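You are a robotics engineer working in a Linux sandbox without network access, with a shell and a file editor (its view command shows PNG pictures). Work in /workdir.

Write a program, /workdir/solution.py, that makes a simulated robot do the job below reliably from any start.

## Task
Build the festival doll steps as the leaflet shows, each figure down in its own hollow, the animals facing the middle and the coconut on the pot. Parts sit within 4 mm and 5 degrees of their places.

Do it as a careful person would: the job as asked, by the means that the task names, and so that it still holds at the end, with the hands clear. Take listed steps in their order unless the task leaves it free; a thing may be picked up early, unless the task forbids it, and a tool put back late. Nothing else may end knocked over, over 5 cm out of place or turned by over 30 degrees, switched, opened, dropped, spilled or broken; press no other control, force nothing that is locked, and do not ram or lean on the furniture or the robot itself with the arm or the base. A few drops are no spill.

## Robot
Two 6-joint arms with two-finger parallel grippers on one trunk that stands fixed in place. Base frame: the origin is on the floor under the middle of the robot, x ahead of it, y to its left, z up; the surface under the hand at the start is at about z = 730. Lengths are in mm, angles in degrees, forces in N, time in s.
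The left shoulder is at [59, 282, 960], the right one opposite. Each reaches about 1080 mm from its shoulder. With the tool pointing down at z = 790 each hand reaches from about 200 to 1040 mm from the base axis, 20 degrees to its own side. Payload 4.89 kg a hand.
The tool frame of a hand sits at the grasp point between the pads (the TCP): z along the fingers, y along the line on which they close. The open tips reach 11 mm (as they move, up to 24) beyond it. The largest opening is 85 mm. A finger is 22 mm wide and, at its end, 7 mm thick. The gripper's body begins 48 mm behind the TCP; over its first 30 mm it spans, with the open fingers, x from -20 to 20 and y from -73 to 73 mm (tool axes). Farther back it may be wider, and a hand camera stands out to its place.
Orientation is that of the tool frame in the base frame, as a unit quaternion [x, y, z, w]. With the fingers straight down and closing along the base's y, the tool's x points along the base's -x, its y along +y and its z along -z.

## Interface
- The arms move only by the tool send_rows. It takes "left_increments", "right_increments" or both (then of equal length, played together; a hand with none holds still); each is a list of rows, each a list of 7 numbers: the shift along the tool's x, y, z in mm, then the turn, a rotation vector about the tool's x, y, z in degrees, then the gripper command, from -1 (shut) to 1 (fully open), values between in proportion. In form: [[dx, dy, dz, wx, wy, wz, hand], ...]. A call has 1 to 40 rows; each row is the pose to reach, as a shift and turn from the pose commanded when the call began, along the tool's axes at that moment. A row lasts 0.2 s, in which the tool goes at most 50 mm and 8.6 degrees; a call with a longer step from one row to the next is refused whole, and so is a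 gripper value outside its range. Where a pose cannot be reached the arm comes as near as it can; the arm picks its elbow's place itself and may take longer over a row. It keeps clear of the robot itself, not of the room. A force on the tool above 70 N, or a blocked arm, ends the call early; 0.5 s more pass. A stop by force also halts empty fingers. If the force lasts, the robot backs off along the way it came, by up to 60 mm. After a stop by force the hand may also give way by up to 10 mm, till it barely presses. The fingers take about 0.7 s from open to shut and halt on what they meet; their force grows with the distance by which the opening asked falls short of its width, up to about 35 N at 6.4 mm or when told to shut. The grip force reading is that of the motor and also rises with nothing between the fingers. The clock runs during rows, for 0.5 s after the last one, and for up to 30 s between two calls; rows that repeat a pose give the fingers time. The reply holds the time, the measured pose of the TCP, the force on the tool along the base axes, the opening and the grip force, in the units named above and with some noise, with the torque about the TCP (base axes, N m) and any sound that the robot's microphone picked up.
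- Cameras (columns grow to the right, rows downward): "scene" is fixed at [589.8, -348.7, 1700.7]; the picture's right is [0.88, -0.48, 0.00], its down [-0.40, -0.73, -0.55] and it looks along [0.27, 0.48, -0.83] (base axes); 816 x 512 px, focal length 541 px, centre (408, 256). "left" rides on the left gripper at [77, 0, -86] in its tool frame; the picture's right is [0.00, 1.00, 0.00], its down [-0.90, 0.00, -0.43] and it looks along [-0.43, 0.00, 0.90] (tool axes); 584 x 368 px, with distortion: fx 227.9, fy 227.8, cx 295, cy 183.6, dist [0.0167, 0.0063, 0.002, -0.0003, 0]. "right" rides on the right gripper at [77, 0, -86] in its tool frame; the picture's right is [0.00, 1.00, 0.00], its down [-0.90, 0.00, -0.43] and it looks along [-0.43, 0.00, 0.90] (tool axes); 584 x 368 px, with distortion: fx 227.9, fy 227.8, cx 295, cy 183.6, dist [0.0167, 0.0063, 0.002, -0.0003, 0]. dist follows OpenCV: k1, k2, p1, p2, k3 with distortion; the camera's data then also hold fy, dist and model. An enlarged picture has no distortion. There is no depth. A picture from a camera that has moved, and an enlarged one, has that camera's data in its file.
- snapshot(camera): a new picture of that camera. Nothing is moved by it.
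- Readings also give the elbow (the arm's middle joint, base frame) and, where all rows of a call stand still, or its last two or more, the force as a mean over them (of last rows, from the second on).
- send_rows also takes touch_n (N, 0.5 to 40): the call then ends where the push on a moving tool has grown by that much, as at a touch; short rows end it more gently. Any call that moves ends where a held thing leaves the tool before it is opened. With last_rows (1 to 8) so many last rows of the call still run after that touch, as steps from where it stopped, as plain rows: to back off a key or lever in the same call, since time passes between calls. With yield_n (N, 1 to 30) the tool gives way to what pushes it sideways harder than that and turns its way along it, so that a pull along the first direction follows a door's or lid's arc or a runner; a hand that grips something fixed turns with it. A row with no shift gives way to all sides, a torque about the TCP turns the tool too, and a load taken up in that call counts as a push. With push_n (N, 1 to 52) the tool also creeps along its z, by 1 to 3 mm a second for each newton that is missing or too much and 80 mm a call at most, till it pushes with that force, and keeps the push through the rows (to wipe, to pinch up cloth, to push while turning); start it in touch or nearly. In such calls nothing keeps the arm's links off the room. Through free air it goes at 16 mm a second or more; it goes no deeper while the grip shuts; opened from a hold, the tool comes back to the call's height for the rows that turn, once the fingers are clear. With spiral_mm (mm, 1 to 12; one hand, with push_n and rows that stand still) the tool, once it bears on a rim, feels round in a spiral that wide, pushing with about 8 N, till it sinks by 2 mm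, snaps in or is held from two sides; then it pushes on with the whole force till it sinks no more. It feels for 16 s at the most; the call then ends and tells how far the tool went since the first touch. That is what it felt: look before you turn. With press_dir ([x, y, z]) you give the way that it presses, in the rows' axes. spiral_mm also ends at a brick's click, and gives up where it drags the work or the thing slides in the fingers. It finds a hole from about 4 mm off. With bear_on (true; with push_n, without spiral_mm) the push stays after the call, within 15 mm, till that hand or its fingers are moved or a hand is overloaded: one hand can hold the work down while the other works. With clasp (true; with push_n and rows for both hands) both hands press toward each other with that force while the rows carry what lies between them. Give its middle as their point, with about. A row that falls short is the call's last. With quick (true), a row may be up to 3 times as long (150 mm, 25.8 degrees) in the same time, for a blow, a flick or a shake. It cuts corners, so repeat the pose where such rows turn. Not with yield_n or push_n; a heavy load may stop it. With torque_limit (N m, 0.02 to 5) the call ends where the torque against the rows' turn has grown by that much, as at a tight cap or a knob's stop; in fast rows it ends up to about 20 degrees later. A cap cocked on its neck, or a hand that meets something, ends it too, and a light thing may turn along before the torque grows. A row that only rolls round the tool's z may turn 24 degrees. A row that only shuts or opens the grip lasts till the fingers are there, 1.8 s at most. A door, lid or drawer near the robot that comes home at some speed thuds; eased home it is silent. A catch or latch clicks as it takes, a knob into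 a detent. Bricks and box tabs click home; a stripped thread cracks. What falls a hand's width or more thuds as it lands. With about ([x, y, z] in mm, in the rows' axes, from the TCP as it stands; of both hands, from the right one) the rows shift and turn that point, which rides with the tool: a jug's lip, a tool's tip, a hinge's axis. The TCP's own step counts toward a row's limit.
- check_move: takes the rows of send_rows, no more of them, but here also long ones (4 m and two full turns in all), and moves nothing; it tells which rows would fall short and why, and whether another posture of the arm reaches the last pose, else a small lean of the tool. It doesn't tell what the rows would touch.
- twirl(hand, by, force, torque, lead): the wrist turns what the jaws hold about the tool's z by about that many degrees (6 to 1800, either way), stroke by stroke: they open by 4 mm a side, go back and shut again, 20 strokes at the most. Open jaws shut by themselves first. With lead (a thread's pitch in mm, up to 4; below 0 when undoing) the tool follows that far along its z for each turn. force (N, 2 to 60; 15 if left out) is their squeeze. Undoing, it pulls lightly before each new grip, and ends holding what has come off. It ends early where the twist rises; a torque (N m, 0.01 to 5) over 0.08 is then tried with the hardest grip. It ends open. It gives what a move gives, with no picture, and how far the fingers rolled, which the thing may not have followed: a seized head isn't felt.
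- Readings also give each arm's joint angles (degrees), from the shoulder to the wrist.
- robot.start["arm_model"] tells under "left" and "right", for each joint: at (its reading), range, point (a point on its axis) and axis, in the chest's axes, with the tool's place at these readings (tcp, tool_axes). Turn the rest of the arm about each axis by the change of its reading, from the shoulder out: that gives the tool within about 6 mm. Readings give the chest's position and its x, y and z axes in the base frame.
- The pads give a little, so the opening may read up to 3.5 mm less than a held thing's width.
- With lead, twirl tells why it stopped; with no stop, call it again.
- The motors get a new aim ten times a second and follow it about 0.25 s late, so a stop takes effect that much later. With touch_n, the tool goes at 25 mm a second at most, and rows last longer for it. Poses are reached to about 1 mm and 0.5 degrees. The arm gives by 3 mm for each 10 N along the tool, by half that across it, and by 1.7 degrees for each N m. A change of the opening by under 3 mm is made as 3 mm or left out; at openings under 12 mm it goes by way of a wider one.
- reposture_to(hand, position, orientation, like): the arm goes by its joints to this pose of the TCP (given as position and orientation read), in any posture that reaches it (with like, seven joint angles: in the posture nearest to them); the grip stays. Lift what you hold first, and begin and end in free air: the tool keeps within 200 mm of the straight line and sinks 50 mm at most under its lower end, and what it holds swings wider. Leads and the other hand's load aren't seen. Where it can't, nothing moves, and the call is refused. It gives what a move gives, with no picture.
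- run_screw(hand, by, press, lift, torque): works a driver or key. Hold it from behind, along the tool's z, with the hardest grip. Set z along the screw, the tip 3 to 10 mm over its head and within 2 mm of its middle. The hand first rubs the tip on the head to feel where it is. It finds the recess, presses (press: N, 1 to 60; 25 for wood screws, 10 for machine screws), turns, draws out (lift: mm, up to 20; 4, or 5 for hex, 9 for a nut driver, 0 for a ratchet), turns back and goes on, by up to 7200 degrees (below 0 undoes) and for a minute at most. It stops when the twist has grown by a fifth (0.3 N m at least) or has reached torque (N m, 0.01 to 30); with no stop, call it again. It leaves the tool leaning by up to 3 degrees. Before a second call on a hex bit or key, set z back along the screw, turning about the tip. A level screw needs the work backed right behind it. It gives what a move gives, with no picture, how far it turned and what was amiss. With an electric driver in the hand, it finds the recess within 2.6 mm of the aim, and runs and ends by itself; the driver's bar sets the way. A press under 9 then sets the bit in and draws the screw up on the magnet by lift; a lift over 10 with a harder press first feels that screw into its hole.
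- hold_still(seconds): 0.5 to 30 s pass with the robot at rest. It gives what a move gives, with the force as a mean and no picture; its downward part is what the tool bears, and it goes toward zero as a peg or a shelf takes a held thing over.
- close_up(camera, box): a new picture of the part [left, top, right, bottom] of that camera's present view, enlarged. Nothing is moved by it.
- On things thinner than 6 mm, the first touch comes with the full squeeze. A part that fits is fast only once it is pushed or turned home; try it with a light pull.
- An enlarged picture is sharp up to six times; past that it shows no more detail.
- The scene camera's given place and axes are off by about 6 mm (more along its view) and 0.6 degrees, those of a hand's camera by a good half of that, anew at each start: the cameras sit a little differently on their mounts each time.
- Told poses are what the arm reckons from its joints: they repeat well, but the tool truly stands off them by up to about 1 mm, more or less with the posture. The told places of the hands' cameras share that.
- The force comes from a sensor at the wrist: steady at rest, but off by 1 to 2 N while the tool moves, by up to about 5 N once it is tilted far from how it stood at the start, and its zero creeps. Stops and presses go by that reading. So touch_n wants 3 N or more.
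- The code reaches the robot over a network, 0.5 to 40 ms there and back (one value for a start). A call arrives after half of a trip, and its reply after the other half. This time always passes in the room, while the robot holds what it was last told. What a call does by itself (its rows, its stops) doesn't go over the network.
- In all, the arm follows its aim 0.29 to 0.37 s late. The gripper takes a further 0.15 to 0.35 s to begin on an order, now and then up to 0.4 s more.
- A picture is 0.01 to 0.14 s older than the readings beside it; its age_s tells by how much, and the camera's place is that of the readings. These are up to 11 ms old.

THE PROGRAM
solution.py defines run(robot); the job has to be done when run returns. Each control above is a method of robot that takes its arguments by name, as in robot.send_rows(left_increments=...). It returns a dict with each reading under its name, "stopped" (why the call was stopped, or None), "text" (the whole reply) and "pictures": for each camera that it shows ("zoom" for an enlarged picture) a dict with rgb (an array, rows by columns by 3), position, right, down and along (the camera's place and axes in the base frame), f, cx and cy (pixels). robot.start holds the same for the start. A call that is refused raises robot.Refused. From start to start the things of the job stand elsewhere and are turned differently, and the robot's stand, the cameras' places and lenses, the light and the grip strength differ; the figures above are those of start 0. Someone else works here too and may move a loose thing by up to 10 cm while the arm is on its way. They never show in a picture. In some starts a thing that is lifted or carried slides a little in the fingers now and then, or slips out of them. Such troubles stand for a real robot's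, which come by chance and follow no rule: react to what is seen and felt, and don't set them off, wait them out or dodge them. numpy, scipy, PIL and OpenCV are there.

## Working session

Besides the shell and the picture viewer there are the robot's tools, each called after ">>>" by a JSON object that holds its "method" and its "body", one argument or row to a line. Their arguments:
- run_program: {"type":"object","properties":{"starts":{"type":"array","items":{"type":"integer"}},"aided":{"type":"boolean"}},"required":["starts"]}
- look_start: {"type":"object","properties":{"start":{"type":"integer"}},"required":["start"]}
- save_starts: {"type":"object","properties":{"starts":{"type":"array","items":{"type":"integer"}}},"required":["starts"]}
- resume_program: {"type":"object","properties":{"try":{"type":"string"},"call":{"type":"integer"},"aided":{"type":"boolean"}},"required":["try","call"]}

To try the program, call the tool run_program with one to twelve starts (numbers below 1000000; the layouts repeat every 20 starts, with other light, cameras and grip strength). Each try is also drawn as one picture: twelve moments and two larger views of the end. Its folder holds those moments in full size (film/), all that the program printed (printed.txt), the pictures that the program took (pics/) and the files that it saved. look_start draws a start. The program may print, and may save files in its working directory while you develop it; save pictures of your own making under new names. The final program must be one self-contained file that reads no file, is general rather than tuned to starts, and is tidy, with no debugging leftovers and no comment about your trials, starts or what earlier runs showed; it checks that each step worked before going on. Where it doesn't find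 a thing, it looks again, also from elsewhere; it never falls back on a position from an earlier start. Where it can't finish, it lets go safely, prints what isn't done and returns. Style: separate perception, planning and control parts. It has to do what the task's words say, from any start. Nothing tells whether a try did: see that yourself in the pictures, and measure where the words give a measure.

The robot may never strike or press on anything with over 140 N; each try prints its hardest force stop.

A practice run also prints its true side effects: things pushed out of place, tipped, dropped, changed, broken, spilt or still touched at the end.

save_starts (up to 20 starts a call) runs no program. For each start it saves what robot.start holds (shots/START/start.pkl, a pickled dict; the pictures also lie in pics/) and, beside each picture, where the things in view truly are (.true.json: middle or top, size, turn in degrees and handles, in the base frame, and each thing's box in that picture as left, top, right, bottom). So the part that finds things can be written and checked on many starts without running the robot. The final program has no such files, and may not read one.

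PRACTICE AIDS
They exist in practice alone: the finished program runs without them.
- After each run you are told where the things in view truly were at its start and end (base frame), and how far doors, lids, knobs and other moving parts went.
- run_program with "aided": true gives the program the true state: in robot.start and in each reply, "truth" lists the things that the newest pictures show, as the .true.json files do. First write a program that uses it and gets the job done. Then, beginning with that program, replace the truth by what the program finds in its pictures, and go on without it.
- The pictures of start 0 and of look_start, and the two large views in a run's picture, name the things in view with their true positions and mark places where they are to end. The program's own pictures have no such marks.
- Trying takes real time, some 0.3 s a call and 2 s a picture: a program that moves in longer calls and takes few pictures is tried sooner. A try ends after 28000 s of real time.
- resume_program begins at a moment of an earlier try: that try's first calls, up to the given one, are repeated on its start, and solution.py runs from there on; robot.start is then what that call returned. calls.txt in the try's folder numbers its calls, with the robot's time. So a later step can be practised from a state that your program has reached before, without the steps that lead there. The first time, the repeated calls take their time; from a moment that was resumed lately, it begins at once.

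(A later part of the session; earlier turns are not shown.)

```bash
cd /workdir; ls; ls src dev; wc -l src/*; cat src/a_geometry.py src/b_models.py
```

```text
dev
pics
runs
shots
solution.py
src
start0
view
dev:
ba.py
cal.pkl
cols.pkl
dl.py
dm.py
e1.py
e2.py
m0.py
mont.py
mr2.npy
rect.py
scenes.pkl
t1.py
t10.py
t11.py
t12.py
t13.py
t14.py
t15.py
t2.py
t3.py
t4.py
t5.py
t6.py
t7.py
t8.py
t9.py
xlib.py

src:
a_geometry.py
b_models.py
c_body.py
d_vision.py
e_world.py
f_planning.py
g_control.py
h_job.py
  226 src/a_geometry.py
  277 src/b_models.py
  113 src/c_body.py
  307 src/d_vision.py
  200 src/e_world.py
  296 src/f_planning.py
   98 src/g_control.py
  212 src/h_job.py
 1729 total
"""Builds the festival doll steps with a two-armed robot.

The file has five parts: geometry, the models of the things, perception,
planning and control, followed by the job itself. Lengths are in mm, angles in
degrees, poses are 4 x 4 matrices in the robot's base frame.
"""
import functools
import itertools
from dataclasses import dataclass, field, replace

import cv2
import numpy as np
from scipy.spatial import ConvexHull
from scipy.spatial.transform import Rotation

# =============================================================================
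# Geometry
# =============================================================================

X, Y, Z = np.eye(3)


def unit(v):
    v = np.asarray(v, float)
    return v / np.maximum(np.linalg.norm(v, axis=-1, keepdims=True), 1e-12)


def dot(a, b):
    return np.sum(a * b, axis=-1)


def frame(rotation=None, origin=(0, 0, 0)):
    pose = np.eye(4)
    if rotation is not None:
        pose[:3, :3] = rotation
    pose[:3, 3] = origin
    return pose


def shift(x=0.0, y=0.0, z=0.0):
    return frame(None, (x, y, z))


def turn(axis, degrees):
    return frame(cv2.Rodrigues(np.radians(degrees) * np.asarray(axis, float))[0])


def twist(step):
    """The pose for a shift and a rotation vector, given as six numbers."""
    return frame(cv2.Rodrigues(np.radians(np.asarray(step[3:6], float)))[0], step[:3])


def untwist(pose):
    return np.r_[pose[:3, 3], Rotation.from_matrix(pose[:3, :3]).as_rotvec(degrees=True)]


def inverse(pose):
    return frame(pose[:3, :3].T, -pose[:3, :3].T @ pose[:3, 3])


def carry(pose, points):
    return np.asarray(points, float) @ pose[:3, :3].T + pose[:3, 3]


def apart(a, b):
    """The distance and the angle between two poses."""
    cosine = (np.sum(a[:3, :3] * b[:3, :3]) - 1) / 2
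    return np.linalg.norm(a[:3, 3] - b[:3, 3]), np.degrees(np.arccos(np.clip(cosine, -1, 1)))


def between(a, b, share):
    return a @ twist(share * untwist(inverse(a) @ b))


def heading(pose):
    return np.degrees(np.arctan2(pose[1, 0], pose[0, 0]))


def lean(pose):
    return np.degrees(np.arccos(np.clip(pose[2, 2], -1, 1)))


def wrap(degrees):
    return (degrees + 180.0) % 360.0 - 180.0


def box(x0, x1, y0, y1, z0, z1):
    return np.array(list(itertools.product((x0, x1), (y0, y1), (z0, z1))), float)


def prism(outline, width, middle=0.0):
    """An outline in x and z, drawn out along y."""
    return np.array([(x, middle + s * width / 2, z) for x, z in outline for s in (-1, 1)], float)


def circle(x, y, radius, corners=24):
    a = np.arange(corners) * 2 * np.pi / corners
    return np.c_[x + radius * np.cos(a), y + radius * np.sin(a)]


def lathe(profile, corners=24):
    """A profile of (radius, height) turned about z."""
    return np.vstack([np.c_[circle(0, 0, r, corners), np.full(corners, z)] for r, z in profile])


def level(outline, z):
    return np.c_[np.asarray(outline, float), np.full(len(outline), z)]


def rectangle(x, y, dx, dy):
    return [(x - dx / 2, y - dy / 2), (x + dx / 2, y - dy / 2), (x + dx / 2, y + dy / 2), (x - dx / 2, y + dy / 2)]


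def along(a, b, spacing):
    count = max(1, int(round(np.linalg.norm(b - a) / spacing)))
    return a + (b - a) * ((np.arange(count) + 0.5) / count)[:, None]


class Solids:
    """A union of convex solids, each given by its corner points."""

    def __init__(self, pieces):
        self.hulls = [ConvexHull(points) for points in pieces]
        planes = [h.equations[np.unique(h.equations.round(3) + 0.0, axis=0, return_index=True)[1]] for h in self.hulls]
        self.first = np.cumsum([0] + [len(p) for p in planes[:-1]])
        self.planes = np.vstack(planes).astype(np.float32)
        self.corners = np.vstack([h.points[h.vertices] for h in self.hulls])
        self.low, self.high = self.corners.min(0), self.corners.max(0)
        self.middle = (self.low + self.high) / 2
        self.radius = np.linalg.norm(self.corners - self.middle, axis=1).max()

    def heights(self, points):
        return np.asarray(points, np.float32) @ self.planes[:, :3].T + self.planes[:, 3]

    def gaps(self, points):
        """How far each point lies outside each solid (never overstated; below 0 inside)."""
        return np.maximum.reduceat(self.heights(points), self.first, axis=1)

    def gap(self, points):
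        return self.gaps(points).min(1)

    def hides(self, points, eye, skin=0.2):
        """Whether the line from each point to the eye passes through a solid."""
        hidden = np.zeros(len(points), bool)
        near = np.linalg.norm(np.cross(self.middle - eye, unit(points - eye)), axis=1) < self.radius - min(skin, 0)
        if near.any():
            start = self.heights(points[near]) + np.float32(skin)
            slope = self.heights(eye[None]) + np.float32(skin) - start
            cut = -start / np.where(np.abs(slope) < 1e-6, np.float32(1e-6), slope)
            enter = np.maximum.reduceat(np.where(slope <= -1e-6, cut, 0), self.first, axis=1)
            leave = np.minimum.reduceat(np.where(slope > -1e-6, cut, 1), self.first, axis=1)
            hidden[near] = (np.maximum(enter, 0) < np.minimum(leave, 1)).any(1)
        return hidden

    def edges(self):
        """Each edge as (index of its solid, one end, other end, normals of its two faces)."""
        for index, hull in enumerate(self.hulls):
            normals = hull.equations[:, :3]
            for face, others in enumerate(hull.neighbors):
                for k, other in enumerate(others):
                    if other > face and normals[face] @ normals[other] < 0.9999:
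                        a, b = hull.points[np.delete(hull.simplices[face], k)]
                        yield index, a, b, normals[face], normals[other]

    def surface(self, spacing):
        """Evenly spread points on the outside, with their normals and the index of their solid."""
        rng = np.random.default_rng(0)
        found = []
        for index, hull in enumerate(self.hulls):
            triangles = hull.points[hull.simplices]
            area = np.linalg.norm(np.cross(triangles[:, 1] - triangles[:, 0], triangles[:, 2] - triangles[:, 0]), axis=1) / 2
            count = int(np.ceil(area.sum() / spacing ** 2))
            pick = np.searchsorted(np.cumsum(area), (np.arange(count) + 0.5) * area.sum() / count)
            points = np.einsum("nk,nkd->nd", rng.dirichlet((1, 1, 1), count), triangles[pick])
            found.append(np.c_[points, hull.equations[pick, :3], np.full(count, index)])
        found = np.vstack(found)
        found = found[self.gap(found[:, :3] + 0.1 * found[:, 3:6]) > 0]
        return found[:, :3], found[:, 3:6], found[:, 6].astype(int)


class Shape(Solids):
    """Coloured solids, with points on the edges and faces by which a camera knows them."""

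    def __init__(self, pieces, lines=(), paint=None, spacing=1.5, tolerance=0.25):
        super().__init__([points for _, points in pieces])
        self.spacing, self.tolerance = spacing, tolerance
        colours = np.array([colour for colour, _ in pieces])
        self._sample_edges(colours, lines, spacing)
        self.face_points, self.face_normals, owner = self.surface(1.5 * spacing)
        self.face_colours = colours[owner].astype("U12")
        if paint:
            self.face_colours = paint(self.face_points, self.face_normals, self.face_colours)

    def _sample_edges(self, colours, lines, spacing):
        rows = [np.c_[p, np.tile(np.r_[unit(b - a), n1, n2, index], (len(p), 1))]
                for index, a, b, n1, n2 in self.edges() for p in [along(a, b, spacing)]]
        rows = np.vstack(rows)
        points, n1, n2, owner = rows[:, :3], rows[:, 6:9], rows[:, 9:12], rows[:, 12].astype(int)
        alike = colours[owner][:, None] == colours[None, :]
        alike[np.arange(len(rows)), owner] = False
        sharp = dot(n1, n2) < np.cos(np.radians(38))
        keep = self.gap(points) > -0.05
        for a, b in ((n1, n2), (n2, n1)):
            onward = unit(b - a * dot(a, b)[:, None])
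            below, above = (((self.gaps(points + 0.3 * onward + s * a) < 0) & alike).any(1) for s in (-0.03, 0.03))
            keep &= ~(below & ~above)
        rows = np.c_[rows[:, :12], sharp][keep]
        for line in lines:
            for a, b in zip(line[:-1], line[1:]):
                p = along(a, b, spacing)
                rows = np.vstack([rows, np.c_[p, np.tile(np.r_[unit(b - a), np.zeros(6), 1], (len(p), 1))]])
        self.edge_points, self.edge_tangents = rows[:, :3], rows[:, 3:6]
        self.edge_normals, self.edge_sharp = rows[:, 6:12].reshape(-1, 2, 3), rows[:, 12] > 0

    def seen_edges(self, eye):
        """Indices of the edge points that show from the eye (in the shape's frame), and which are outline."""
        facing = np.einsum("nkd,nd->nk", self.edge_normals, eye - self.edge_points) > 0
        outline = facing[:, 0] != facing[:, 1]
        index = np.flatnonzero(outline | (self.edge_sharp & (facing.any(1) | ~self.edge_normals.any((1, 2)))))
        index = index[~self.hides(self.edge_points[index], eye)]
        return index, outline[index]


def loop(points):
    return np.vstack([points, points[:1]])

# =============================================================================
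# Models of the things, each in a frame of its own with z up from its underside
# =============================================================================

TABLE_Z = 730.0
TRAY_Z = 738.0
BASE_HEIGHT = 18.0
TREAD_HEIGHT = 11.0
GROOVE_X, GROOVE_Y, GROOVE_DEPTH = 24.5, 98.0, 12.0
HOLLOW_RADIUS, HOLLOW_PITCH, HOLLOW_DEPTH = 17.7, 60.0, 6.0
BASE_HOLLOW_X = -92.5
SIDE_STEPS = ((-63.0, 44.0), (-11.0, 84.0), (41.0, 124.0))
APRON_SEAT = (-77.0, 13.5)
ARCH_SEAT = (74.0, 98.0)
COCONUT_SEAT = 30.0


def hollow_rims(x, z):
    return [loop(level(circle(x, k * HOLLOW_PITCH, HOLLOW_RADIUS, 32), z)) for k in (-1, 0, 1)]


def oval(x, z, rx, rz, corners=16):
    return circle(0, 0, 1, corners) * (rx, rz) + (x, z)


def ball(x, y, z, radius):
    a = np.radians(np.arange(-75, 76, 30))
    return lathe(np.c_[radius * np.cos(a), radius * np.sin(a)], 12) + (x, y, z)


def foot(colour):
    return colour, lathe([(15.8, 0), (16.45, 0.8), (16.45, 7.2), (15.8, 8)])


def crosswise(outline):
    """A 7 mm board that faces along x."""
    return carry(turn(Z, 90), prism(outline, 7))


def notched_foot(depth, height):
    """The lower part of a board with two notches that straddle the sides."""
    end = [(116, 0), (104.2, 0), (102.7, 1.5), (102.7, height), (116, height)]
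    bridge = [(102.7, depth), (93.3, depth), (93.3, height), (102.7, height)]
    middle = [(-91.8, 0), (91.8, 0), (93.3, 1.5), (93.3, height), (-93.3, height), (-93.3, 1.5)]
    return [end, bridge, middle] + [[(-y, z) for y, z in part] for part in (end, bridge)]


def base_shape():
    grooves = [loop(level(rectangle(GROOVE_X, s * GROOVE_Y, 175.3, 8.9), BASE_HEIGHT)) for s in (-1, 1)]
    return Shape([("pale", box(-122.5, 122.5, -120, 120, 0, BASE_HEIGHT))],
                 grooves + hollow_rims(BASE_HOLLOW_X, BASE_HEIGHT), spacing=3, tolerance=0.1)


def tread_shape():
    holes = [loop(level(rectangle(0, s * GROOVE_Y, 15.55, 9.5), TREAD_HEIGHT)) for s in (-1, 1)]
    return Shape([("teal", box(-25, 25, -116, 116, 0, TREAD_HEIGHT))], holes + hollow_rims(0, TREAD_HEIGHT), spacing=2.5, tolerance=0.1)


def side_shape():
    outlines = [[(-87, 0), (-80.85, 0), (-80.85, 42.5), (-82.4, 44), (-87, 44)],
                [(-80.85, 0), (-73.15, 0), (-73.15, 29), (-80.85, 29)],
                [(-73.15, 0), (-36, 0), (-36, 44), (-71.6, 44), (-73.15, 42.5)],
                [(-36, 0), (16, 0), (16, 84), (-36, 84)],
                [(16, 0), (70.15, 0), (70.15, 122.5), (68.6, 124), (16, 124)],
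                [(70.15, 0), (77.85, 0), (77.85, 111), (70.15, 111)],
                [(77.85, 0), (87, 0), (87, 124), (79.4, 124), (77.85, 122.5)]]
    tabs = [np.vstack([box(x - 7, x + 7, -4, 4, z, z + 6.5), box(x - 5, x + 5, -2, 2, z + 6.5, z + 9.5)]) for x, z in SIDE_STEPS]
    return Shape([("wood", p) for p in [prism(o, 8) for o in outlines] + tabs], spacing=2.5, tolerance=0.1)


def apron_shape():
    return Shape([("red", crosswise(o)) for o in notched_foot(15.5, 29)], spacing=2.5, tolerance=0.1)


ARCH_BANDS = (("blue", 72.0, 59.5), ("yellow", 83.5, 68.0), ("red", 102.3, 81.5))
ARCH_BANDS_Z = 22.0


def arch_shape():
    a = np.radians(np.arange(0, 181, 12))
    bow = np.c_[116 * np.cos(a), 30 + 85.5 * np.sin(a)]
    a = np.radians(np.arange(0, 181, 4))
    lines = [np.c_[np.full(len(a), -3.5), ry * np.cos(a), ARCH_BANDS_Z + rz * np.sin(a)] for _, ry, rz in ARCH_BANDS]

    def paint(points, normals, colours):
        for colour, ry, rz in ARCH_BANDS[::-1]:
            inside = np.hypot(points[:, 1] / ry, (points[:, 2] - ARCH_BANDS_Z) / rz) < 1
            colours[inside & (normals[:, 0] < -0.9)] = colour
        return colours

    return Shape([("yellow", crosswise(o)) for o in notched_foot(13, 30) + [bow]], lines, paint, spacing=3)


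def parrot_shape():
    return Shape([
        foot("red"),
        ("gold", box(-3, 3, -3, 3, 8, 16)),
        ("green", prism([(-7, 16.5), (3.3, 16.5), (10.3, 25.5), (9.8, 39.3), (-2.2, 39.3), (-8, 25)], 13.8)),
        ("green", prism([(-8.5, 20), (2.5, 23.3), (4, 33.7), (-2.5, 34.2)], 14.8)),
        ("green", prism([(-23, 12), (-23, 15.5), (-8.3, 25.8), (-6, 19.5)], 7.5)),
        ("green", prism(oval(5.9, 44.1, 8, 8), 11.8)),
        ("red", prism([(12, 47.5), (16.5, 45.5), (18.7, 40), (17, 39.5), (12, 40)], 5.7))])


def elephant_shape():
    return Shape([
        foot("yellow"),
        ("grey", box(-13, -6.3, -7.3, 7.3, 8, 22)), ("grey", box(2, 8.7, -7.3, 7.3, 8, 22)),
        ("grey", prism(oval(-3, 31.3, 16.8, 12.2), 17.6)),
        ("red", box(-11.5, 3, -9.4, 9.4, 26.5, 44)),
        ("grey", prism(oval(13.7, 37.2, 9.1, 9.1), 14.2)),
        ("pink", prism(oval(9.8, 36.4, 4.3, 7), 19.6)),
        ("grey", prism([(17.5, 30), (22.5, 34), (23, 15.5), (19, 15.5)], 6.5))])


def cow_shape():
    return Shape([
        foot("green"),
        ("white", box(-13.3, -8.3, -6, 6, 8, 22)), ("white", box(4.3, 9.3, -6, 6, 8, 22)),
        ("white", prism(oval(-3, 28, 17, 9), 13.8)),
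        ("orange", box(-11.8, -2.3, -7.5, 7.5, 23, 37.3)),
        ("white", prism(oval(3, 36.2, 5.2, 4.9), 11)),
        ("white", prism([(8.5, 35), (10.5, 44), (16, 44), (23.5, 35), (22, 30.7), (14, 30.7)], 11.2)),
        ("red", prism([(10.5, 44), (14, 44), (11.2, 54), (10.8, 54)], 8))])


def tower_shape():
    tiers = [(colour, np.vstack([box(-a, a, -a, a, z, z), box(-b, b, -b, b, z + 10.25, z + 10.25)]))
             for k, colour in enumerate(("orange", "white", "orange", "white"))
             for z, a, b in [(8 + 10.25 * k, 11.9 - 1.4 * k, 11 - 1.4 * k)]]
    return Shape([foot("red")] + tiers + [("gold", lathe([(4.2, 49), (5, 52), (1, 59)], 12))])


def drum_shape():
    return Shape([
        foot("yellow"),
        ("blue", lathe([(12, 8), (16, 19.7), (16, 32), (12.3, 43.7)])),
        ("white", lathe([(12.6, 43.7), (12.6, 45.7)])),
        ("dark", lathe([(5.2, 45.7), (5.2, 46.1)], 16))])


def lamp_shape():
    return Shape([
        foot("gold"),
        ("gold", lathe([(12, 8), (4, 14)])),
        ("gold", lathe([(4, 14), (4, 26)], 16)),
        ("gold", lathe([(4, 25.5), (13, 29), (13, 39)])),
        ("gold", lathe([(3, 39), (3.5, 45), (1, 51)], 12))])


def pot_shape():
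    return Shape([
        foot("gold"),
        ("gold", lathe([(13.5, 8), (20, 14), (20, 24), (18, 27), (13, 31)])),
        ("gold", lathe([(13, 31), (16, 37)]))], [loop(level(circle(0, 0, 11.5), 37))])


def coconut_shape():
    return Shape([
        ("brown", lathe([(9.5, 0), (9.5, 7)])),
        ("green", lathe([(14, 7), (14.5, 13)])),
        ("brown", lathe([(13.6, 13), (13.6, 18.5), (12.4, 21), (4.1, 30.3)])),
        ("brown", lathe([(4.1, 30.3), (2, 35.3)], 16))])


def basket_shape():
    fruit = [("orange", ball(x, y, 30.3, 5.7)) for x, y in circle(0, 0, 8, 6)]
    return Shape([
        foot("purple"),
        ("purple", lathe([(10.5, 8), (16, 15), (16, 27)])),
        ("yellow", ball(0, 0, 38.3, 6))] + fruit)



def tray_shape(width):
    return Shape([("beige", box(-165, 165, -width / 2, width / 2, 0, TRAY_Z - TABLE_Z))], spacing=5, tolerance=0.6)


def leaflet_shape():
    return Shape([("white", carry(turn(Y, 25), box(-2, 2, -215, 215, 0, 300)))], spacing=7, tolerance=2.0)


def blocks_shape(thickness):
    """The small blocks between which a board stands on its tray."""
    return Solids([box(-thickness / 2 - 10, thickness / 2 + 10, y - 9, y + 9, 0, 13) for y in (-62, 62)])


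@dataclass
class Pinch:
    """Where the pads may close on a thing: about a point (x, y, z), with the line of closing turned from y."""
    point: tuple
    width: float
    depths: tuple
    turns: tuple = (0, 180)
    tilts: tuple = tuple(range(0, 81, 10))
    cost: float = 0.0
    in_hollows: bool = False


@dataclass(eq=False)
class Kind:
    """A sort of thing. `fold` counts the turns about z that leave it alike (0: round); `entry` is how
    far it sinks at its place; `blocks` is how its blocks on the tray are turned."""
    name: str
    shape: Shape
    fold: int
    count: int = 1
    entry: float = HOLLOW_DEPTH
    pinches: tuple = ()
    blocks: float = None

    @property
    def is_figure(self):
        return self.shape.radius < 60

    @property
    def spins(self):
        return [turn(Z, yaw) for yaw in np.arange(0, 360, 360 / (self.fold or len(ALL_ROUND)))]


ALL_ROUND = tuple(range(0, 360, 20))
IN_HOLLOWS = dict(width=31.6, depths=(4.2,), tilts=(0,), in_hollows=True)

BASE = Kind("base", base_shape(), 1, pinches=[Pinch((BASE_HOLLOW_X, y, BASE_HEIGHT), **IN_HOLLOWS) for y in (30, -30)])
SIDE = Kind("side", side_shape(), 1, 2, GROOVE_DEPTH, blocks=90, pinches=[
    Pinch((x, 0, z), 8, (14, 4), cost=cost) for x, z, cost in ((-8, 70, 0), (35, 108, 0.5), (65, 105, 1), (-55, 30, 2))])
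APRON = Kind("apron", apron_shape(), 1, 1, 30.5, blocks=0, pinches=[
    Pinch((0, y, 20), 7, (12, 4), (90, 270), cost=abs(y) / 30) for y in (0, -35, 35)])
ARCH = Kind("arch", arch_shape(), 1, 1, 26, blocks=0, pinches=[
    Pinch((0, 100 * np.cos(a), 30 + 70 * np.sin(a)), 7, (14, 5), (90, 270), tuple(range(0, 91, 10)), abs(np.cos(a)))
    for a in np.radians(np.arange(15, 166, 15))])
TREAD = Kind("tread", tread_shape(), 2, 3, 9.5, [Pinch((0, y, TREAD_HEIGHT), **IN_HOLLOWS) for y in (30, -30)])
PARROT = Kind("parrot", parrot_shape(), 1, 2, pinches=[
    Pinch((0, 0, 30), 14.8, (9, 4)), Pinch((3, 0, 37), 13.8, (5,), cost=1), Pinch((6, 0, 44), 11.8, (4,), cost=3)])
ELEPHANT = Kind("elephant", elephant_shape(), 1, 2, pinches=[
    Pinch((-6, 0, 33), 18.8, (9, 4)), Pinch((-6, 0, 38), 18.8, (4,), cost=1.5)])
COW = Kind("cow", cow_shape(), 1, 2, pinches=[Pinch((-6, 0, 29), 15, (9, 4)), Pinch((-6, 0, 33), 15, (4,), cost=1.5)])
TOWER = Kind("tower", tower_shape(), 4, pinches=[Pinch((0, 0, 28), 21, (6,), (0, 90, 180, 270))])
DRUM = Kind("drum", drum_shape(), 0, pinches=[Pinch((0, 0, 26), 32, (9, 4), ALL_ROUND)])
POT = Kind("pot", pot_shape(), 0, pinches=[Pinch((0, 0, 20), 40, (7, 4), ALL_ROUND)])
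LAMP = Kind("lamp", lamp_shape(), 0, 2, pinches=[Pinch((0, 0, 34), 26, (11, 5), ALL_ROUND)])
BASKET = Kind("basket", basket_shape(), 6, pinches=[Pinch((0, 0, 21), 32, (8, 4), tuple(range(0, 360, 15)))])
COCONUT = Kind("coconut", coconut_shape(), 0, 1, 7, [Pinch((0, 0, 14), 28.6, (4, 2), ALL_ROUND)])
BOARD_TRAY = Kind("tray of boards", tray_shape(270), 2)
FIGURE_TRAY = Kind("tray of figures", tray_shape(300), 2)
LEAFLET = Kind("leaflet", leaflet_shape(), 1)

KEPT_ON = {BOARD_TRAY: (TREAD, APRON, SIDE),
           FIGURE_TRAY: (ARCH, POT, LAMP, DRUM, BASKET, TOWER, ELEPHANT, PARROT, COW, COCONUT)}


@dataclass(eq=False)
class Place:
    """Where a thing belongs: its pose on the place that bears it, or on the base."""
    name: str
    kind: Kind
    offset: np.ndarray
    bearer: "Place" = None
    thing: "Thing" = None


def leaflet_places():
    """The places in the order of the leaflet's steps."""
    floor = BASE_HEIGHT - GROOVE_DEPTH
    places = [Place(f"{name} side", SIDE, shift(GROOVE_X, y, floor)) for name, y in (("left", GROOVE_Y), ("right", -GROOVE_Y))]
    places += [Place(kind.name, kind, shift(GROOVE_X + x, 0, floor + z)) for kind, (x, z) in ((ARCH, ARCH_SEAT), (APRON, APRON_SEAT))]
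    low, middle, top = (Place(f"{name} tread", TREAD, shift(GROOVE_X + x, 0, floor + z))
                        for name, (x, z) in zip(("low", "middle", "top"), SIDE_STEPS))
    places += [low, middle, top]
    for tread, centre, flank in ((top, POT, PARROT), (middle, TOWER, ELEPHANT), (low, DRUM, COW), (None, BASKET, LAMP)):
        row = shift(0, 0, TREAD_HEIGHT - HOLLOW_DEPTH) if tread else shift(BASE_HOLLOW_X, 0, BASE_HEIGHT - HOLLOW_DEPTH)
        inner = Place(centre.name, centre, row, tread)
        places += [inner] + [Place(f"{name} {flank.name}", flank, row @ shift(0, s * HOLLOW_PITCH) @ turn(Z, -90 * s), tread)
                             for name, s in (("left", 1), ("right", -1))]
        if centre is POT:
            places.append(Place("coconut", COCONUT, shift(0, 0, COCONUT_SEAT), inner))
    return places
```

```bash
cd /workdir; cat src/c_body.py src/d_vision.py
```

```text
# =============================================================================
# Model of the robot
# =============================================================================

FULL_OPENING = 85.2
CAMERA_ON_TOOL = frame(np.array([[0, 1, 0], [-0.9024, 0, -0.431], [-0.431, 0, 0.9024]]).T, (77, 0, -87))
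TOOL_DOWN = turn(Y, 180)


def fingertip(width):
    """How far the finger tips reach beyond the TCP at this opening."""
    return np.sqrt(57.5 ** 2 - (37 - (85.4 - width) / 2) ** 2) - 33.3


@functools.cache
def gripper(width, with_camera=True):
    """The hand at this opening, in the tool frame."""
    y, tip = width / 2, fingertip(width)
    knuckle = np.interp(width, (0, 34, 85), (61, 66, 74))
    pad = box(-11, 11, y, y + 7, tip - 37.5, tip)
    backing = np.vstack([box(-11, 11, y + 6, y + 8, tip - 40, tip - 4), box(-11, 11, y + 6, y + 13, tip - 40, tip - 12)])
    follower = np.vstack([box(-14, 14, y + 2, y + 14, tip - 52, tip - 38), box(-14, 14, y + 20, y + 32, tip - 56, tip - 44)])
    links = np.vstack([box(-20, 20, y + 2, y + 32, tip - 56, tip - 50), box(-20, 20, 8, knuckle, -85, -60)])
    finger = [pad, backing, follower, links]
    palm = np.vstack([box(-20, 20, -22, 22, -47, -45), lathe([(40, -88), (42, -175)], 12)])
    camera = [box(60, 99, -14, 14, -118, -76), box(0, 62, -14, 14, -125, -100), box(-56, -30, -22, 22, -125, -75)]
    return Solids(finger + [part * (1, -1, 1) for part in finger] + [palm] + (camera if with_camera else []))


@functools.cache
def gripper_points(width):
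    solids = gripper(width)
    fine, coarse = solids.surface(8)[0], solids.surface(16)[0]
    rims = np.vstack([along(a, b, 6 if index < 8 else 18) for index, a, b, _, _ in solids.edges()])
    rims = rims[solids.gap(rims) > -0.1]
    return np.vstack([fine[fine[:, 2] > -30], coarse[coarse[:, 2] <= -30], rims, np.unique(solids.corners, axis=0)])


class Arm:
    """Kinematics of one arm, in the elbow-up posture. Its six joint angles come in rows."""

    UPPER, FORE, SIDEWAYS, WRIST, HAND = 425.0, 392.2, 134.0, 100.0, 242.0
    LOWEST = np.array([-100, -60, 9, -55, 18, -171])
    HIGHEST = np.array([100, 100, 145, 255, 162, 171])

    def __init__(self, name):
        self.name = name
        self.side = 1 if name == "left" else -1
        self.shoulder = np.array([60.0, 420.0 * self.side, 960.0])

    def _chain(self, joints):
        swing, lift, elbow, pitch, bend, roll = np.radians(np.atleast_2d(joints)).T[..., None]
        out = X * np.cos(swing) - self.side * Y * np.sin(swing)
        inward = -self.side * np.cross(Z, out)

        def ray(angle):
            return out * np.sin(angle) + Z * np.cos(angle)

        at_elbow = self.shoulder + 7 * inward + self.UPPER * ray(lift)
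        at_wrist = at_elbow + self.FORE * ray(lift + elbow)
        at_bend = at_wrist + (self.SIDEWAYS - 7) * inward
        link = ray(lift + elbow - pitch + np.pi / 2)
        centre = at_bend + self.WRIST * link
        z = -ray(lift + elbow - pitch) * np.sin(bend) + inward * np.cos(bend)
        x = -link * np.cos(roll) + self.side * np.cross(z, link) * np.sin(roll)
        tool = np.tile(np.eye(4), (len(z), 1, 1))
        tool[:, :3] = np.stack([x, np.cross(z, x), z, centre + self.HAND * z], axis=2)
        rods = [(self.shoulder + 138 * inward, at_elbow + 131 * inward, 60), (at_elbow, at_wrist, 45),
                (at_wrist - 15 * inward, at_bend, 45), (at_bend - 15 * link, centre, 45), (centre - 20 * z, centre + 60 * z, 45)]
        return tool, rods

    def tool(self, joints):
        return self._chain(joints)[0]

    def balls(self, joints):
        """Centres (for each row of angles) and radii of balls that fill the links."""
        centres, radii = [], []
        for a, b, radius in self._chain(joints)[1]:
            for share in np.linspace(0, 1, int(np.linalg.norm(b[0] - a[0]) / 40) + 2):
                centres.append(a + share * (b - a))
                radii.append(radius + 3)
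        return np.stack(centres, axis=1), np.array(radii, float)

    def solids(self, joints):
        knob = ball(0, 0, 0, 1.05)[::2]
        return Solids([np.vstack([a + radius * knob, b + radius * knob]) for a, b, radius in self._chain(joints)[1]])

    def solve(self, poses):
        """Joint angles for tool poses, and which of the poses can be reached."""
        poses = np.reshape(poses, (-1, 4, 4))
        x, z = poses[:, :3, 0], poses[:, :3, 2]
        centre = poses[:, :3, 3] - self.HAND * z - self.shoulder
        radius = np.maximum(np.hypot(centre[:, 0], centre[:, 1]), self.SIDEWAYS)
        yaw = np.arctan2(centre[:, 1], centre[:, 0]) + self.side * np.arcsin(self.SIDEWAYS / radius)
        out = np.c_[np.cos(yaw), np.sin(yaw), 0 * yaw]
        across = np.cross(Z, out)
        link = unit(np.cross(z, across))
        ahead, up = dot(centre - self.WRIST * link, out), (centre - self.WRIST * link)[:, 2]
        elbow = np.arccos(np.clip((ahead ** 2 + up ** 2 - self.UPPER ** 2 - self.FORE ** 2) / (2 * self.UPPER * self.FORE), -1, 1))
        lift = np.arctan2(ahead, up) - np.arctan2(self.FORE * np.sin(elbow), self.UPPER + self.FORE * np.cos(elbow))
        pitch = lift + elbow + np.pi / 2 - np.arctan2(dot(link, out), link[:, 2])
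        bend = np.arccos(np.clip(-self.side * dot(z, across), -1, 1))
        roll = self.side * np.arctan2(dot(np.cross(link, x), z), -dot(link, x))
        joints = np.degrees(np.c_[-self.side * yaw, lift, elbow, pitch, bend, roll])
        joints[:, 3] = wrap(joints[:, 3] - 100) + 100
        return joints, ((joints > self.LOWEST) & (joints < self.HIGHEST)).all(1)

    def strain(self, joints):
        """A cost that grows toward the end of the arm's reach and the limits of its wrist."""
        return (np.maximum(30 - joints[:, 2], 0) / 8) ** 2 + (np.maximum(np.abs(joints[:, 4] - 90) - 50, 0) / 12) ** 2 \
            + (np.maximum(np.abs(joints[:, 5]) - 150, 0) / 12) ** 2


# =============================================================================
# Perception: laying the models onto pictures
# =============================================================================

# Each colour is a stretch in the plane of log(red / green) and log(blue / green), with its
# width, and a range of log brightness.
COLOURS = {
    "beige": ((0.05, -0.15), (0.10, -0.21), 0.07, (-0.8, 1)),
    "pale": ((0.20, -0.31), (0.34, -0.46), 0.07, (-1.2, 1)),
    "wood": ((0.22, -0.32), (0.42, -0.62), 0.08, (-2, 1)),
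    "brown": ((0.26, -0.24), (0.45, -0.38), 0.07, (-2, -0.5)),
    "gold": ((0.15, -0.68), (0.42, -0.95), 0.15, (-2, 1)),
    "yellow": ((0.12, -0.58), (0.25, -1.20), 0.12, (-1.4, 1)),
    "orange": ((0.40, -0.48), (0.65, -0.80), 0.15, (-1.2, 1)),
    "red": ((0.55, -0.10), (1.40, -0.20), 0.14, (-2, 1)),
    "green": ((-0.30, -0.40), (-0.95, -0.90), 0.17, (-2, 1)),
    "teal": ((-0.35, 0.02), (-1.10, 0.08), 0.10, (-2, 1)),
    "blue": ((-0.15, 0.30), (-0.60, 0.65), 0.14, (-2, 1)),
    "purple": ((0.22, 0.28), (0.50, 0.85), 0.14, (-2, 1)),
    "grey": ((0.00, 0.06), (0.10, -0.06), 0.07, (-1.7, -0.25)),
    "white": ((0.00, 0.00), (0.04, -0.08), 0.06, (-0.7, 1)),
    "pink": ((0.22, -0.03), (0.45, -0.03), 0.08, (-1.2, 1)),
    "dark": ((0.00, 0.00), (0.00, -0.02), 0.10, (-3, -0.3)),
}
DIRECTIONS = 8


class View:
    """A picture, the place of its camera and the parts of the robot that may stand in its way."""

    def __init__(self, camera, picture, correction, robot_parts):
        u, _, v = np.linalg.svd(np.array([picture["right"], picture["down"], picture["along"]]).T)
        self.camera = camera
        self.told = frame(u @ v, picture["position"])
        self.pose = self.told @ correction
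        self.focal, self.centre = picture["f"], np.array([picture["cx"], picture["cy"]]) - 0.5
        self.rgb = np.asarray(picture["rgb"], np.float32)
        self.size = np.array(self.rgb.shape[1::-1])
        self.robot_parts = robot_parts
        self.smooth = cv2.GaussianBlur(self.rgb, (0, 0), 0.8) / np.float32(np.percentile(self.rgb[::4, ::4].max(2), 90) + 1)
        self.tones = np.log(self.smooth + np.float32(0.3))
        self.atlases = {}

    @property
    def eye(self):
        return self.pose[:3, 3]

    def project(self, points, pose=None):
        local = carry(inverse(self.pose if pose is None else pose), points)
        return self.centre + self.focal * local[..., :2] / np.maximum(local[..., 2:], 1.0)

    def scale(self, points):
        """Pixels to the mm at these points."""
        return self.focal / np.maximum((points - self.eye) @ self.pose[:3, 2], 1.0)

    def shows(self, points, others=()):
        pixels = self.project(points)
        shown = ((pixels > 3) & (pixels < self.size - 4)).all(1)
        for parts, skin in ((self.robot_parts, -1.0), (others, 0.3)):
            for solids, pose in parts:
                local = inverse(pose)
                shown[shown] = ~solids.hides(carry(local, points[shown]), carry(local, self.eye), skin)
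        return shown

    def read(self, image, pixels):
        return cv2.remap(image, pixels.astype(np.float32), None, cv2.INTER_LINEAR)

    def colours(self):
        """For each colour, how well each pixel agrees with it (0 to 1)."""
        red, green, blue = np.log(self.smooth + np.float32(0.08)).transpose(2, 0, 1)
        u, v, light = red - green, blue - green, (red + green + blue) / 3
        maps = []
        for (u0, v0), (u1, v1), width, (darkest, brightest) in COLOURS.values():
            du, dv = u1 - u0, v1 - v0
            share = np.clip(((u - u0) * du + (v - v0) * dv) / (du * du + dv * dv), 0, 1)
            off = ((u - u0 - share * du) ** 2 + (v - v0 - share * dv) ** 2) / width ** 2
            maps.append(np.exp(-0.5 * (off + ((light - np.clip(light, darkest, brightest)) / 0.2) ** 2)))
        return np.array(maps, np.float32)

    def atlas(self, slack):
        """The colour maps, then maps of the edges of each direction, all forgiving this many pixels."""
        if slack not in self.atlases:
            gx, gy = (cv2.Sobel(self.tones, cv2.CV_32F, *order, scale=0.25) for order in ((1, 0), (0, 1)))
            xx, yy, xy = (gx * gx).sum(2), (gy * gy).sum(2), (gx * gy).sum(2)
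            strength = (xx + yy) / (xx + yy + 0.12 ** 2)
            disc = cv2.getStructuringElement(cv2.MORPH_ELLIPSE, (2 * slack - 1, 2 * slack - 1))
            maps = [cv2.blur(colour, (slack | 1, slack | 1)) for colour in self.colours]
            for angle in np.arange(DIRECTIONS) * 2 * np.pi / DIRECTIONS:
                agree = ((xx - yy) * float(np.cos(angle)) + 2 * xy * float(np.sin(angle))) / (xx + yy + 1e-9)
                edges = cv2.GaussianBlur(cv2.dilate(strength * np.maximum(agree, 0) ** 2, disc), (0, 0), 0.4 * slack)
                maps.append(edges - 0.5 * cv2.blur(edges, (8 * slack + 1, 8 * slack + 1)))
            atlas = np.array(maps, np.float32)
            atlas[:, [0, -1]] = atlas[:, :, [0, -1]] = 0
            self.atlases[slack] = atlas
        return self.atlases[slack]

    def edge_offsets(self, pixels, normals, reach):
        """How far along each normal the likeliest edge lies, and how clear it is (0 to 1)."""
        steps = np.arange(-np.ceil(reach.max()) - 1.5, np.ceil(reach.max()) + 1.6, 0.5)
        line = pixels[:, None] + steps[:, None] * normals[:, None]
        sideways = 1.5 * normals[:, None, ::-1] * (1, -1)
        profile = sum(self.read(self.tones, line + k * sideways) for k in (-1, 0, 1)) / 3
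        slope = np.linalg.norm(profile[:, 4:] - profile[:, :-4], axis=2)
        before, peak, after = slope[:, :-2], slope[:, 1:-1], slope[:, 2:]
        where = steps[3:-3] + 0.25 * (before - after) / np.minimum(before - 2 * peak + after, -1e-6)
        crest = (peak >= before) & (peak > after) & (np.abs(where) < reach[:, None])
        clarity = np.where(crest, peak ** 2 / (peak ** 2 + 0.07 ** 2), 0)
        best = (clarity * np.sqrt(peak) * np.exp(-np.minimum((where / reach[:, None]) ** 2, 1))).argmax(1)[:, None]
        return np.take_along_axis(where, best, 1)[:, 0], np.take_along_axis(clarity, best, 1)[:, 0]


@dataclass
class Guess:
    """Shapes that move as one, and how far they may be off along and about the axes of a pivot."""
    parts: list
    pivot: np.ndarray
    spread: tuple
    step: np.ndarray = field(default_factory=lambda: np.zeros(6))

    @property
    def motion(self):
        return self.pivot @ twist(self.step) @ inverse(self.pivot)

    @property
    def pose(self):
        return self.motion @ self.parts[0][1]

    def placed(self):
        return [(shape, self.motion @ pose) for shape, pose in self.parts]


def edges_in_view(view, shape, pose, others, reach):
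    """The shape's edge points that show, the edge pixels found near them, their normals, offsets and clarity."""
    index, _ = shape.seen_edges(carry(inverse(pose), view.eye))
    points = carry(pose, shape.edge_points[index])
    shown = view.shows(points, others)
    points, tangents = points[shown], shape.edge_tangents[index[shown]] @ pose[:3, :3].T
    pixels = view.project(points)
    run = view.project(points + tangents) - pixels
    broadside = np.linalg.norm(run, axis=1) > 0.25 * view.scale(points)
    points, pixels, normals = points[broadside], pixels[broadside], unit(run[broadside, ::-1] * (1, -1))
    if not len(points):
        return None
    offsets, clarity = view.edge_offsets(pixels, normals, np.clip(reach * view.scale(points), 1.5, 30))
    return points, pixels + offsets[:, None] * normals, normals, offsets, clarity


def leverage(pivot, points, gradients):
    """How the misfits change as the points shift along and turn about the pivot's axes."""
    return np.c_[gradients @ pivot[:3, :3], np.radians(np.cross(points - pivot[:3, 3], gradients) @ pivot[:3, :3])]


def fit(guesses, views, others=(), reaches=(3.0, 1.5, 0.8), loose_cameras=None):
    """Moves the guesses (and loose cameras, given with their spreads) till the edges agree with the pictures."""
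    loose_cameras = loose_cameras or {}
    cameras = {name: np.zeros(6) for name in loose_cameras}
    steps = [guess.step for guess in guesses] + list(cameras.values())
    stiffness = np.concatenate([guess.spread for guess in guesses] + list(loose_cameras.values())) ** -2.0
    first_poses = [view.pose for view in views]
    for reach in reaches:
        placed = [(k, part) for k, guess in enumerate(guesses) for part in guess.placed()]
        matches = []
        for view, (k, part) in itertools.product(views, placed):
            found = edges_in_view(view, *part, [p for _, p in placed if p is not part] + list(others), reach)
            if found:
                matches.append((view, k, carry(inverse(guesses[k].motion), found[0]), found[1], found[2], found[4], part[0].tolerance))
        for _ in range(4):
            normal, pull = np.diag(stiffness), stiffness * np.concatenate(steps)
            for view, k, points, targets, normals, clarity, tolerance in matches:
                points = carry(guesses[k].motion, points)
                pixels, scale = view.project(points), view.scale(points)
                misfit = dot(pixels - targets, normals)
                gradients = scale[:, None] * np.c_[normals, -dot(normals, pixels - view.centre) / view.focal] @ view.pose[:3, :3].T
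                jacobian = np.zeros((len(points), len(stiffness)))
                jacobian[:, 6 * k:6 * k + 6] = leverage(guesses[k].pivot @ shift(*guesses[k].step[:3]), points, gradients)
                if view.camera in cameras:
                    j = 6 * (len(guesses) + list(cameras).index(view.camera))
                    jacobian[:, j:j + 6] = -leverage(view.pose, points, gradients)
                noise = np.hypot(0.2, tolerance * scale)
                outlier = np.maximum(1.5 * noise, 0.3 * (reach - 0.8) * scale)
                weight = clarity / (1 + (misfit / outlier) ** 2) / noise ** 2 * min(0.25, 40 / len(points))
                normal += jacobian.T @ (weight[:, None] * jacobian)
                pull += jacobian.T @ (weight * misfit)
            for step, change in zip(steps, np.linalg.solve(normal, pull).reshape(-1, 6)):
                step -= change
            for view, pose in zip(views, first_poses):
                if view.camera in cameras:
                    view.pose = pose @ twist(cameras[view.camera])
    return cameras


def edge_support(shape, pose, views, others=()):
    """The share of the shape's edges in view that the pictures bear out, and the length in view."""
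    found, count = 0.0, 0
    for view in views:
        edges = edges_in_view(view, shape, pose, others, 3 * shape.tolerance)
        if edges:
            slack = np.hypot(0.8, 2 * shape.tolerance * view.scale(edges[0]))
            found += np.sum(edges[4] * np.exp(-0.5 * (edges[3] / slack) ** 2))
            count += len(edges[0])
    return found / max(count, 1), count * shape.spacing


def colour_support(shape, pose, views, others=()):
    """The share of the shape's surface in view that has its colour."""
    found, count = 0.0, 0
    for view in views:
        faces, channels = stencil(shape, bearing(shape, pose, view))[:2]
        points = carry(pose, faces)
        shown = view.shows(points, others)
        column, row = view.project(points[shown]).round().astype(int).T
        found += np.sqrt(view.colours[channels[shown], row, column]).sum()
        count += shown.sum()
    return found / max(count, 1)


def bearing(shape, pose, view):
    """Roughly where the camera stands, seen from the shape."""
    return tuple(np.round(5 * unit(carry(inverse(pose), view.eye) - shape.middle)))


@functools.lru_cache(4000)
def stencil(shape, direction):
    """What to expect from one side: face points and points just outside, with their colours, and edge points."""
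    rng = np.random.default_rng(0)
    eye = shape.middle + unit(direction) * (300 + shape.radius)
    channel = np.array([list(COLOURS).index(name) for name in shape.face_colours])
    facing = np.maximum(dot(shape.face_normals, unit(eye - shape.face_points)), 0) + 1e-6
    faces = rng.choice(len(facing), 90, p=facing / facing.sum())
    faces = faces[~shape.hides(shape.face_points[faces], eye)][:60]
    edges, outline = shape.seen_edges(eye)
    sight = unit(eye - shape.edge_points[edges])
    sideways = np.cross(shape.edge_tangents[edges], sight)
    length = np.linalg.norm(sideways, axis=1)
    rim = rng.choice(len(edges), 60, p=length * outline / np.sum(length * outline))
    outward = unit(sideways[rim]) * np.sign(dot(sideways[rim], shape.edge_normals[edges[rim]].sum(1)))[:, None]
    halo = shape.edge_points[edges[rim]] + (2.5 + 0.05 * shape.radius) * outward
    halo = halo[~shape.hides(halo - 100 * sight[rim], eye)][:30]
    nearest = np.linalg.norm(np.cross(halo[:, None] - shape.face_points[faces], unit(direction)), axis=2).argmin(1)
    edges = edges[rng.choice(len(edges), 90, p=length / length.sum())]
    return shape.face_points[faces], channel[faces], halo, channel[faces][nearest], shape.edge_points[edges], shape.edge_tangents[edges]


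def scan(shape, view, poses, shifts, slack):
    """Scores the shape in each of the poses, moved by each of the shifts, forgiving `slack` mm."""
    scores = np.zeros((len(poses), len(shifts)))
    middles = carry(poses[0], shape.middle) + shifts
    pixels = view.project(middles)
    inside = np.flatnonzero(((pixels > 0) & (pixels < view.size)).all(1))
    cells = np.unique((shifts[inside] + 60) // 120, axis=0, return_inverse=True)[1].ravel()
    width, height = view.size
    for cell in np.unique(cells):
        members = inside[cells == cell]
        centre = shifts[members].mean(0)
        wanted = slack * view.scale(middles[members].mean(0))
        atlas = view.atlas(min((1, 2, 3, 5, 8, 12), key=lambda size: abs(size - wanted))).ravel()
        moves = ((shifts[members] - centre) @ view.pose[:3, :3]).astype(np.float32)
        for k, pose in enumerate(poses):
            pose = shift(*centre) @ pose
            faces, colours, halo, halo_colours, edges, tangents = stencil(shape, bearing(shape, pose, view))
            run = view.project(carry(pose, edges + tangents)) - view.project(carry(pose, edges))
            direction = np.round(np.arctan2(run[:, 0], -run[:, 1]) * DIRECTIONS / np.pi).astype(int) % DIRECTIONS
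            channels = np.r_[colours, halo_colours, len(COLOURS) + direction]
            weights = np.r_[np.full(len(faces), 0.5 / len(faces)), np.full(len(halo), -0.3 / max(len(halo), 1)), np.full(len(edges), 1 / len(edges))]
            x, y, z = carry(inverse(view.pose) @ pose, np.vstack([faces, halo, edges])).astype(np.float32).T
            zoom = np.float32(view.focal) / np.maximum(z + moves[:, 2:], 1)
            column = np.clip((x + moves[:, :1]) * zoom + np.float32(view.centre[0] + 0.5), 0, width - 1).astype(np.int32)
            row = np.clip((y + moves[:, 1:2]) * zoom + np.float32(view.centre[1] + 0.5), 0, height - 1).astype(np.int32)
            scores[k, members] = atlas.take((channels.astype(np.int32) * height + row) * width + column) @ weights.astype(np.float32)
    return scores


def grid(middle, first, second, step):
    """Points about the middle, out to the two given vectors either way."""
    a, b = (np.linspace(-1, 1, 2 * int(round(np.linalg.norm(v) / step)) + 1) for v in (first, second))
    return (middle + a[:, None, None] * first + b[:, None] * second).reshape(-1, 3)


def likely_poses(shape, views, rests, fold, places, step, count):
    """The best few poses of a shape that lies in one of its rests, turned anyhow, on one of the places."""
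    found = []
    for view, rest in itertools.product(views, rests):
        period = 360 / fold if fold and lean(rest) < 1 else 360 * (lean(rest) >= 1)
        swing = min(30.0, np.degrees(1.6 * step / shape.radius))
        poses = [turn(Z, yaw) @ rest for yaw in np.linspace(0, period, int(np.ceil(period / swing)) or 1, endpoint=False)]
        scores = scan(shape, view, poses, places, 0.6 * step)
        for _ in range(2 * count):
            k, j = np.unravel_index(scores.argmax(), scores.shape)
            if scores[k, j] > 0.15:
                found.append((scores[k, j], view, poses[k], places[j], swing if period else 0))
            alike = np.array([apart(poses[k], pose)[1] < 2.5 * swing for pose in poses])
            scores[np.ix_(alike, np.linalg.norm(places - places[j], axis=1) < 2.5 * step)] = 0
    refined = []
    for _, view, pose, place, swing in sorted(found, key=lambda entry: -entry[0])[:4 * count]:
        poses = [turn(Z, yaw) @ pose for yaw in np.unique(np.linspace(-swing, swing, 7))]
        shifts = grid(np.zeros(3), 1.2 * step * X, 1.2 * step * Y, 0.3 * step)
        scores = scan(shape, view, [shift(*place) @ pose for pose in poses], shifts, 0.25 * step)
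        k, j = np.unravel_index(scores.argmax(), scores.shape)
        refined.append((scores[k, j], shift(*place + shifts[j]) @ poses[k]))
    best = []
    for _, pose in sorted(refined, key=lambda entry: -entry[0]):
        if not any(distance < step and angle < 12 for distance, angle in (apart(pose, other) for other in best)):
            best.append(pose)
    return best[:count]
```

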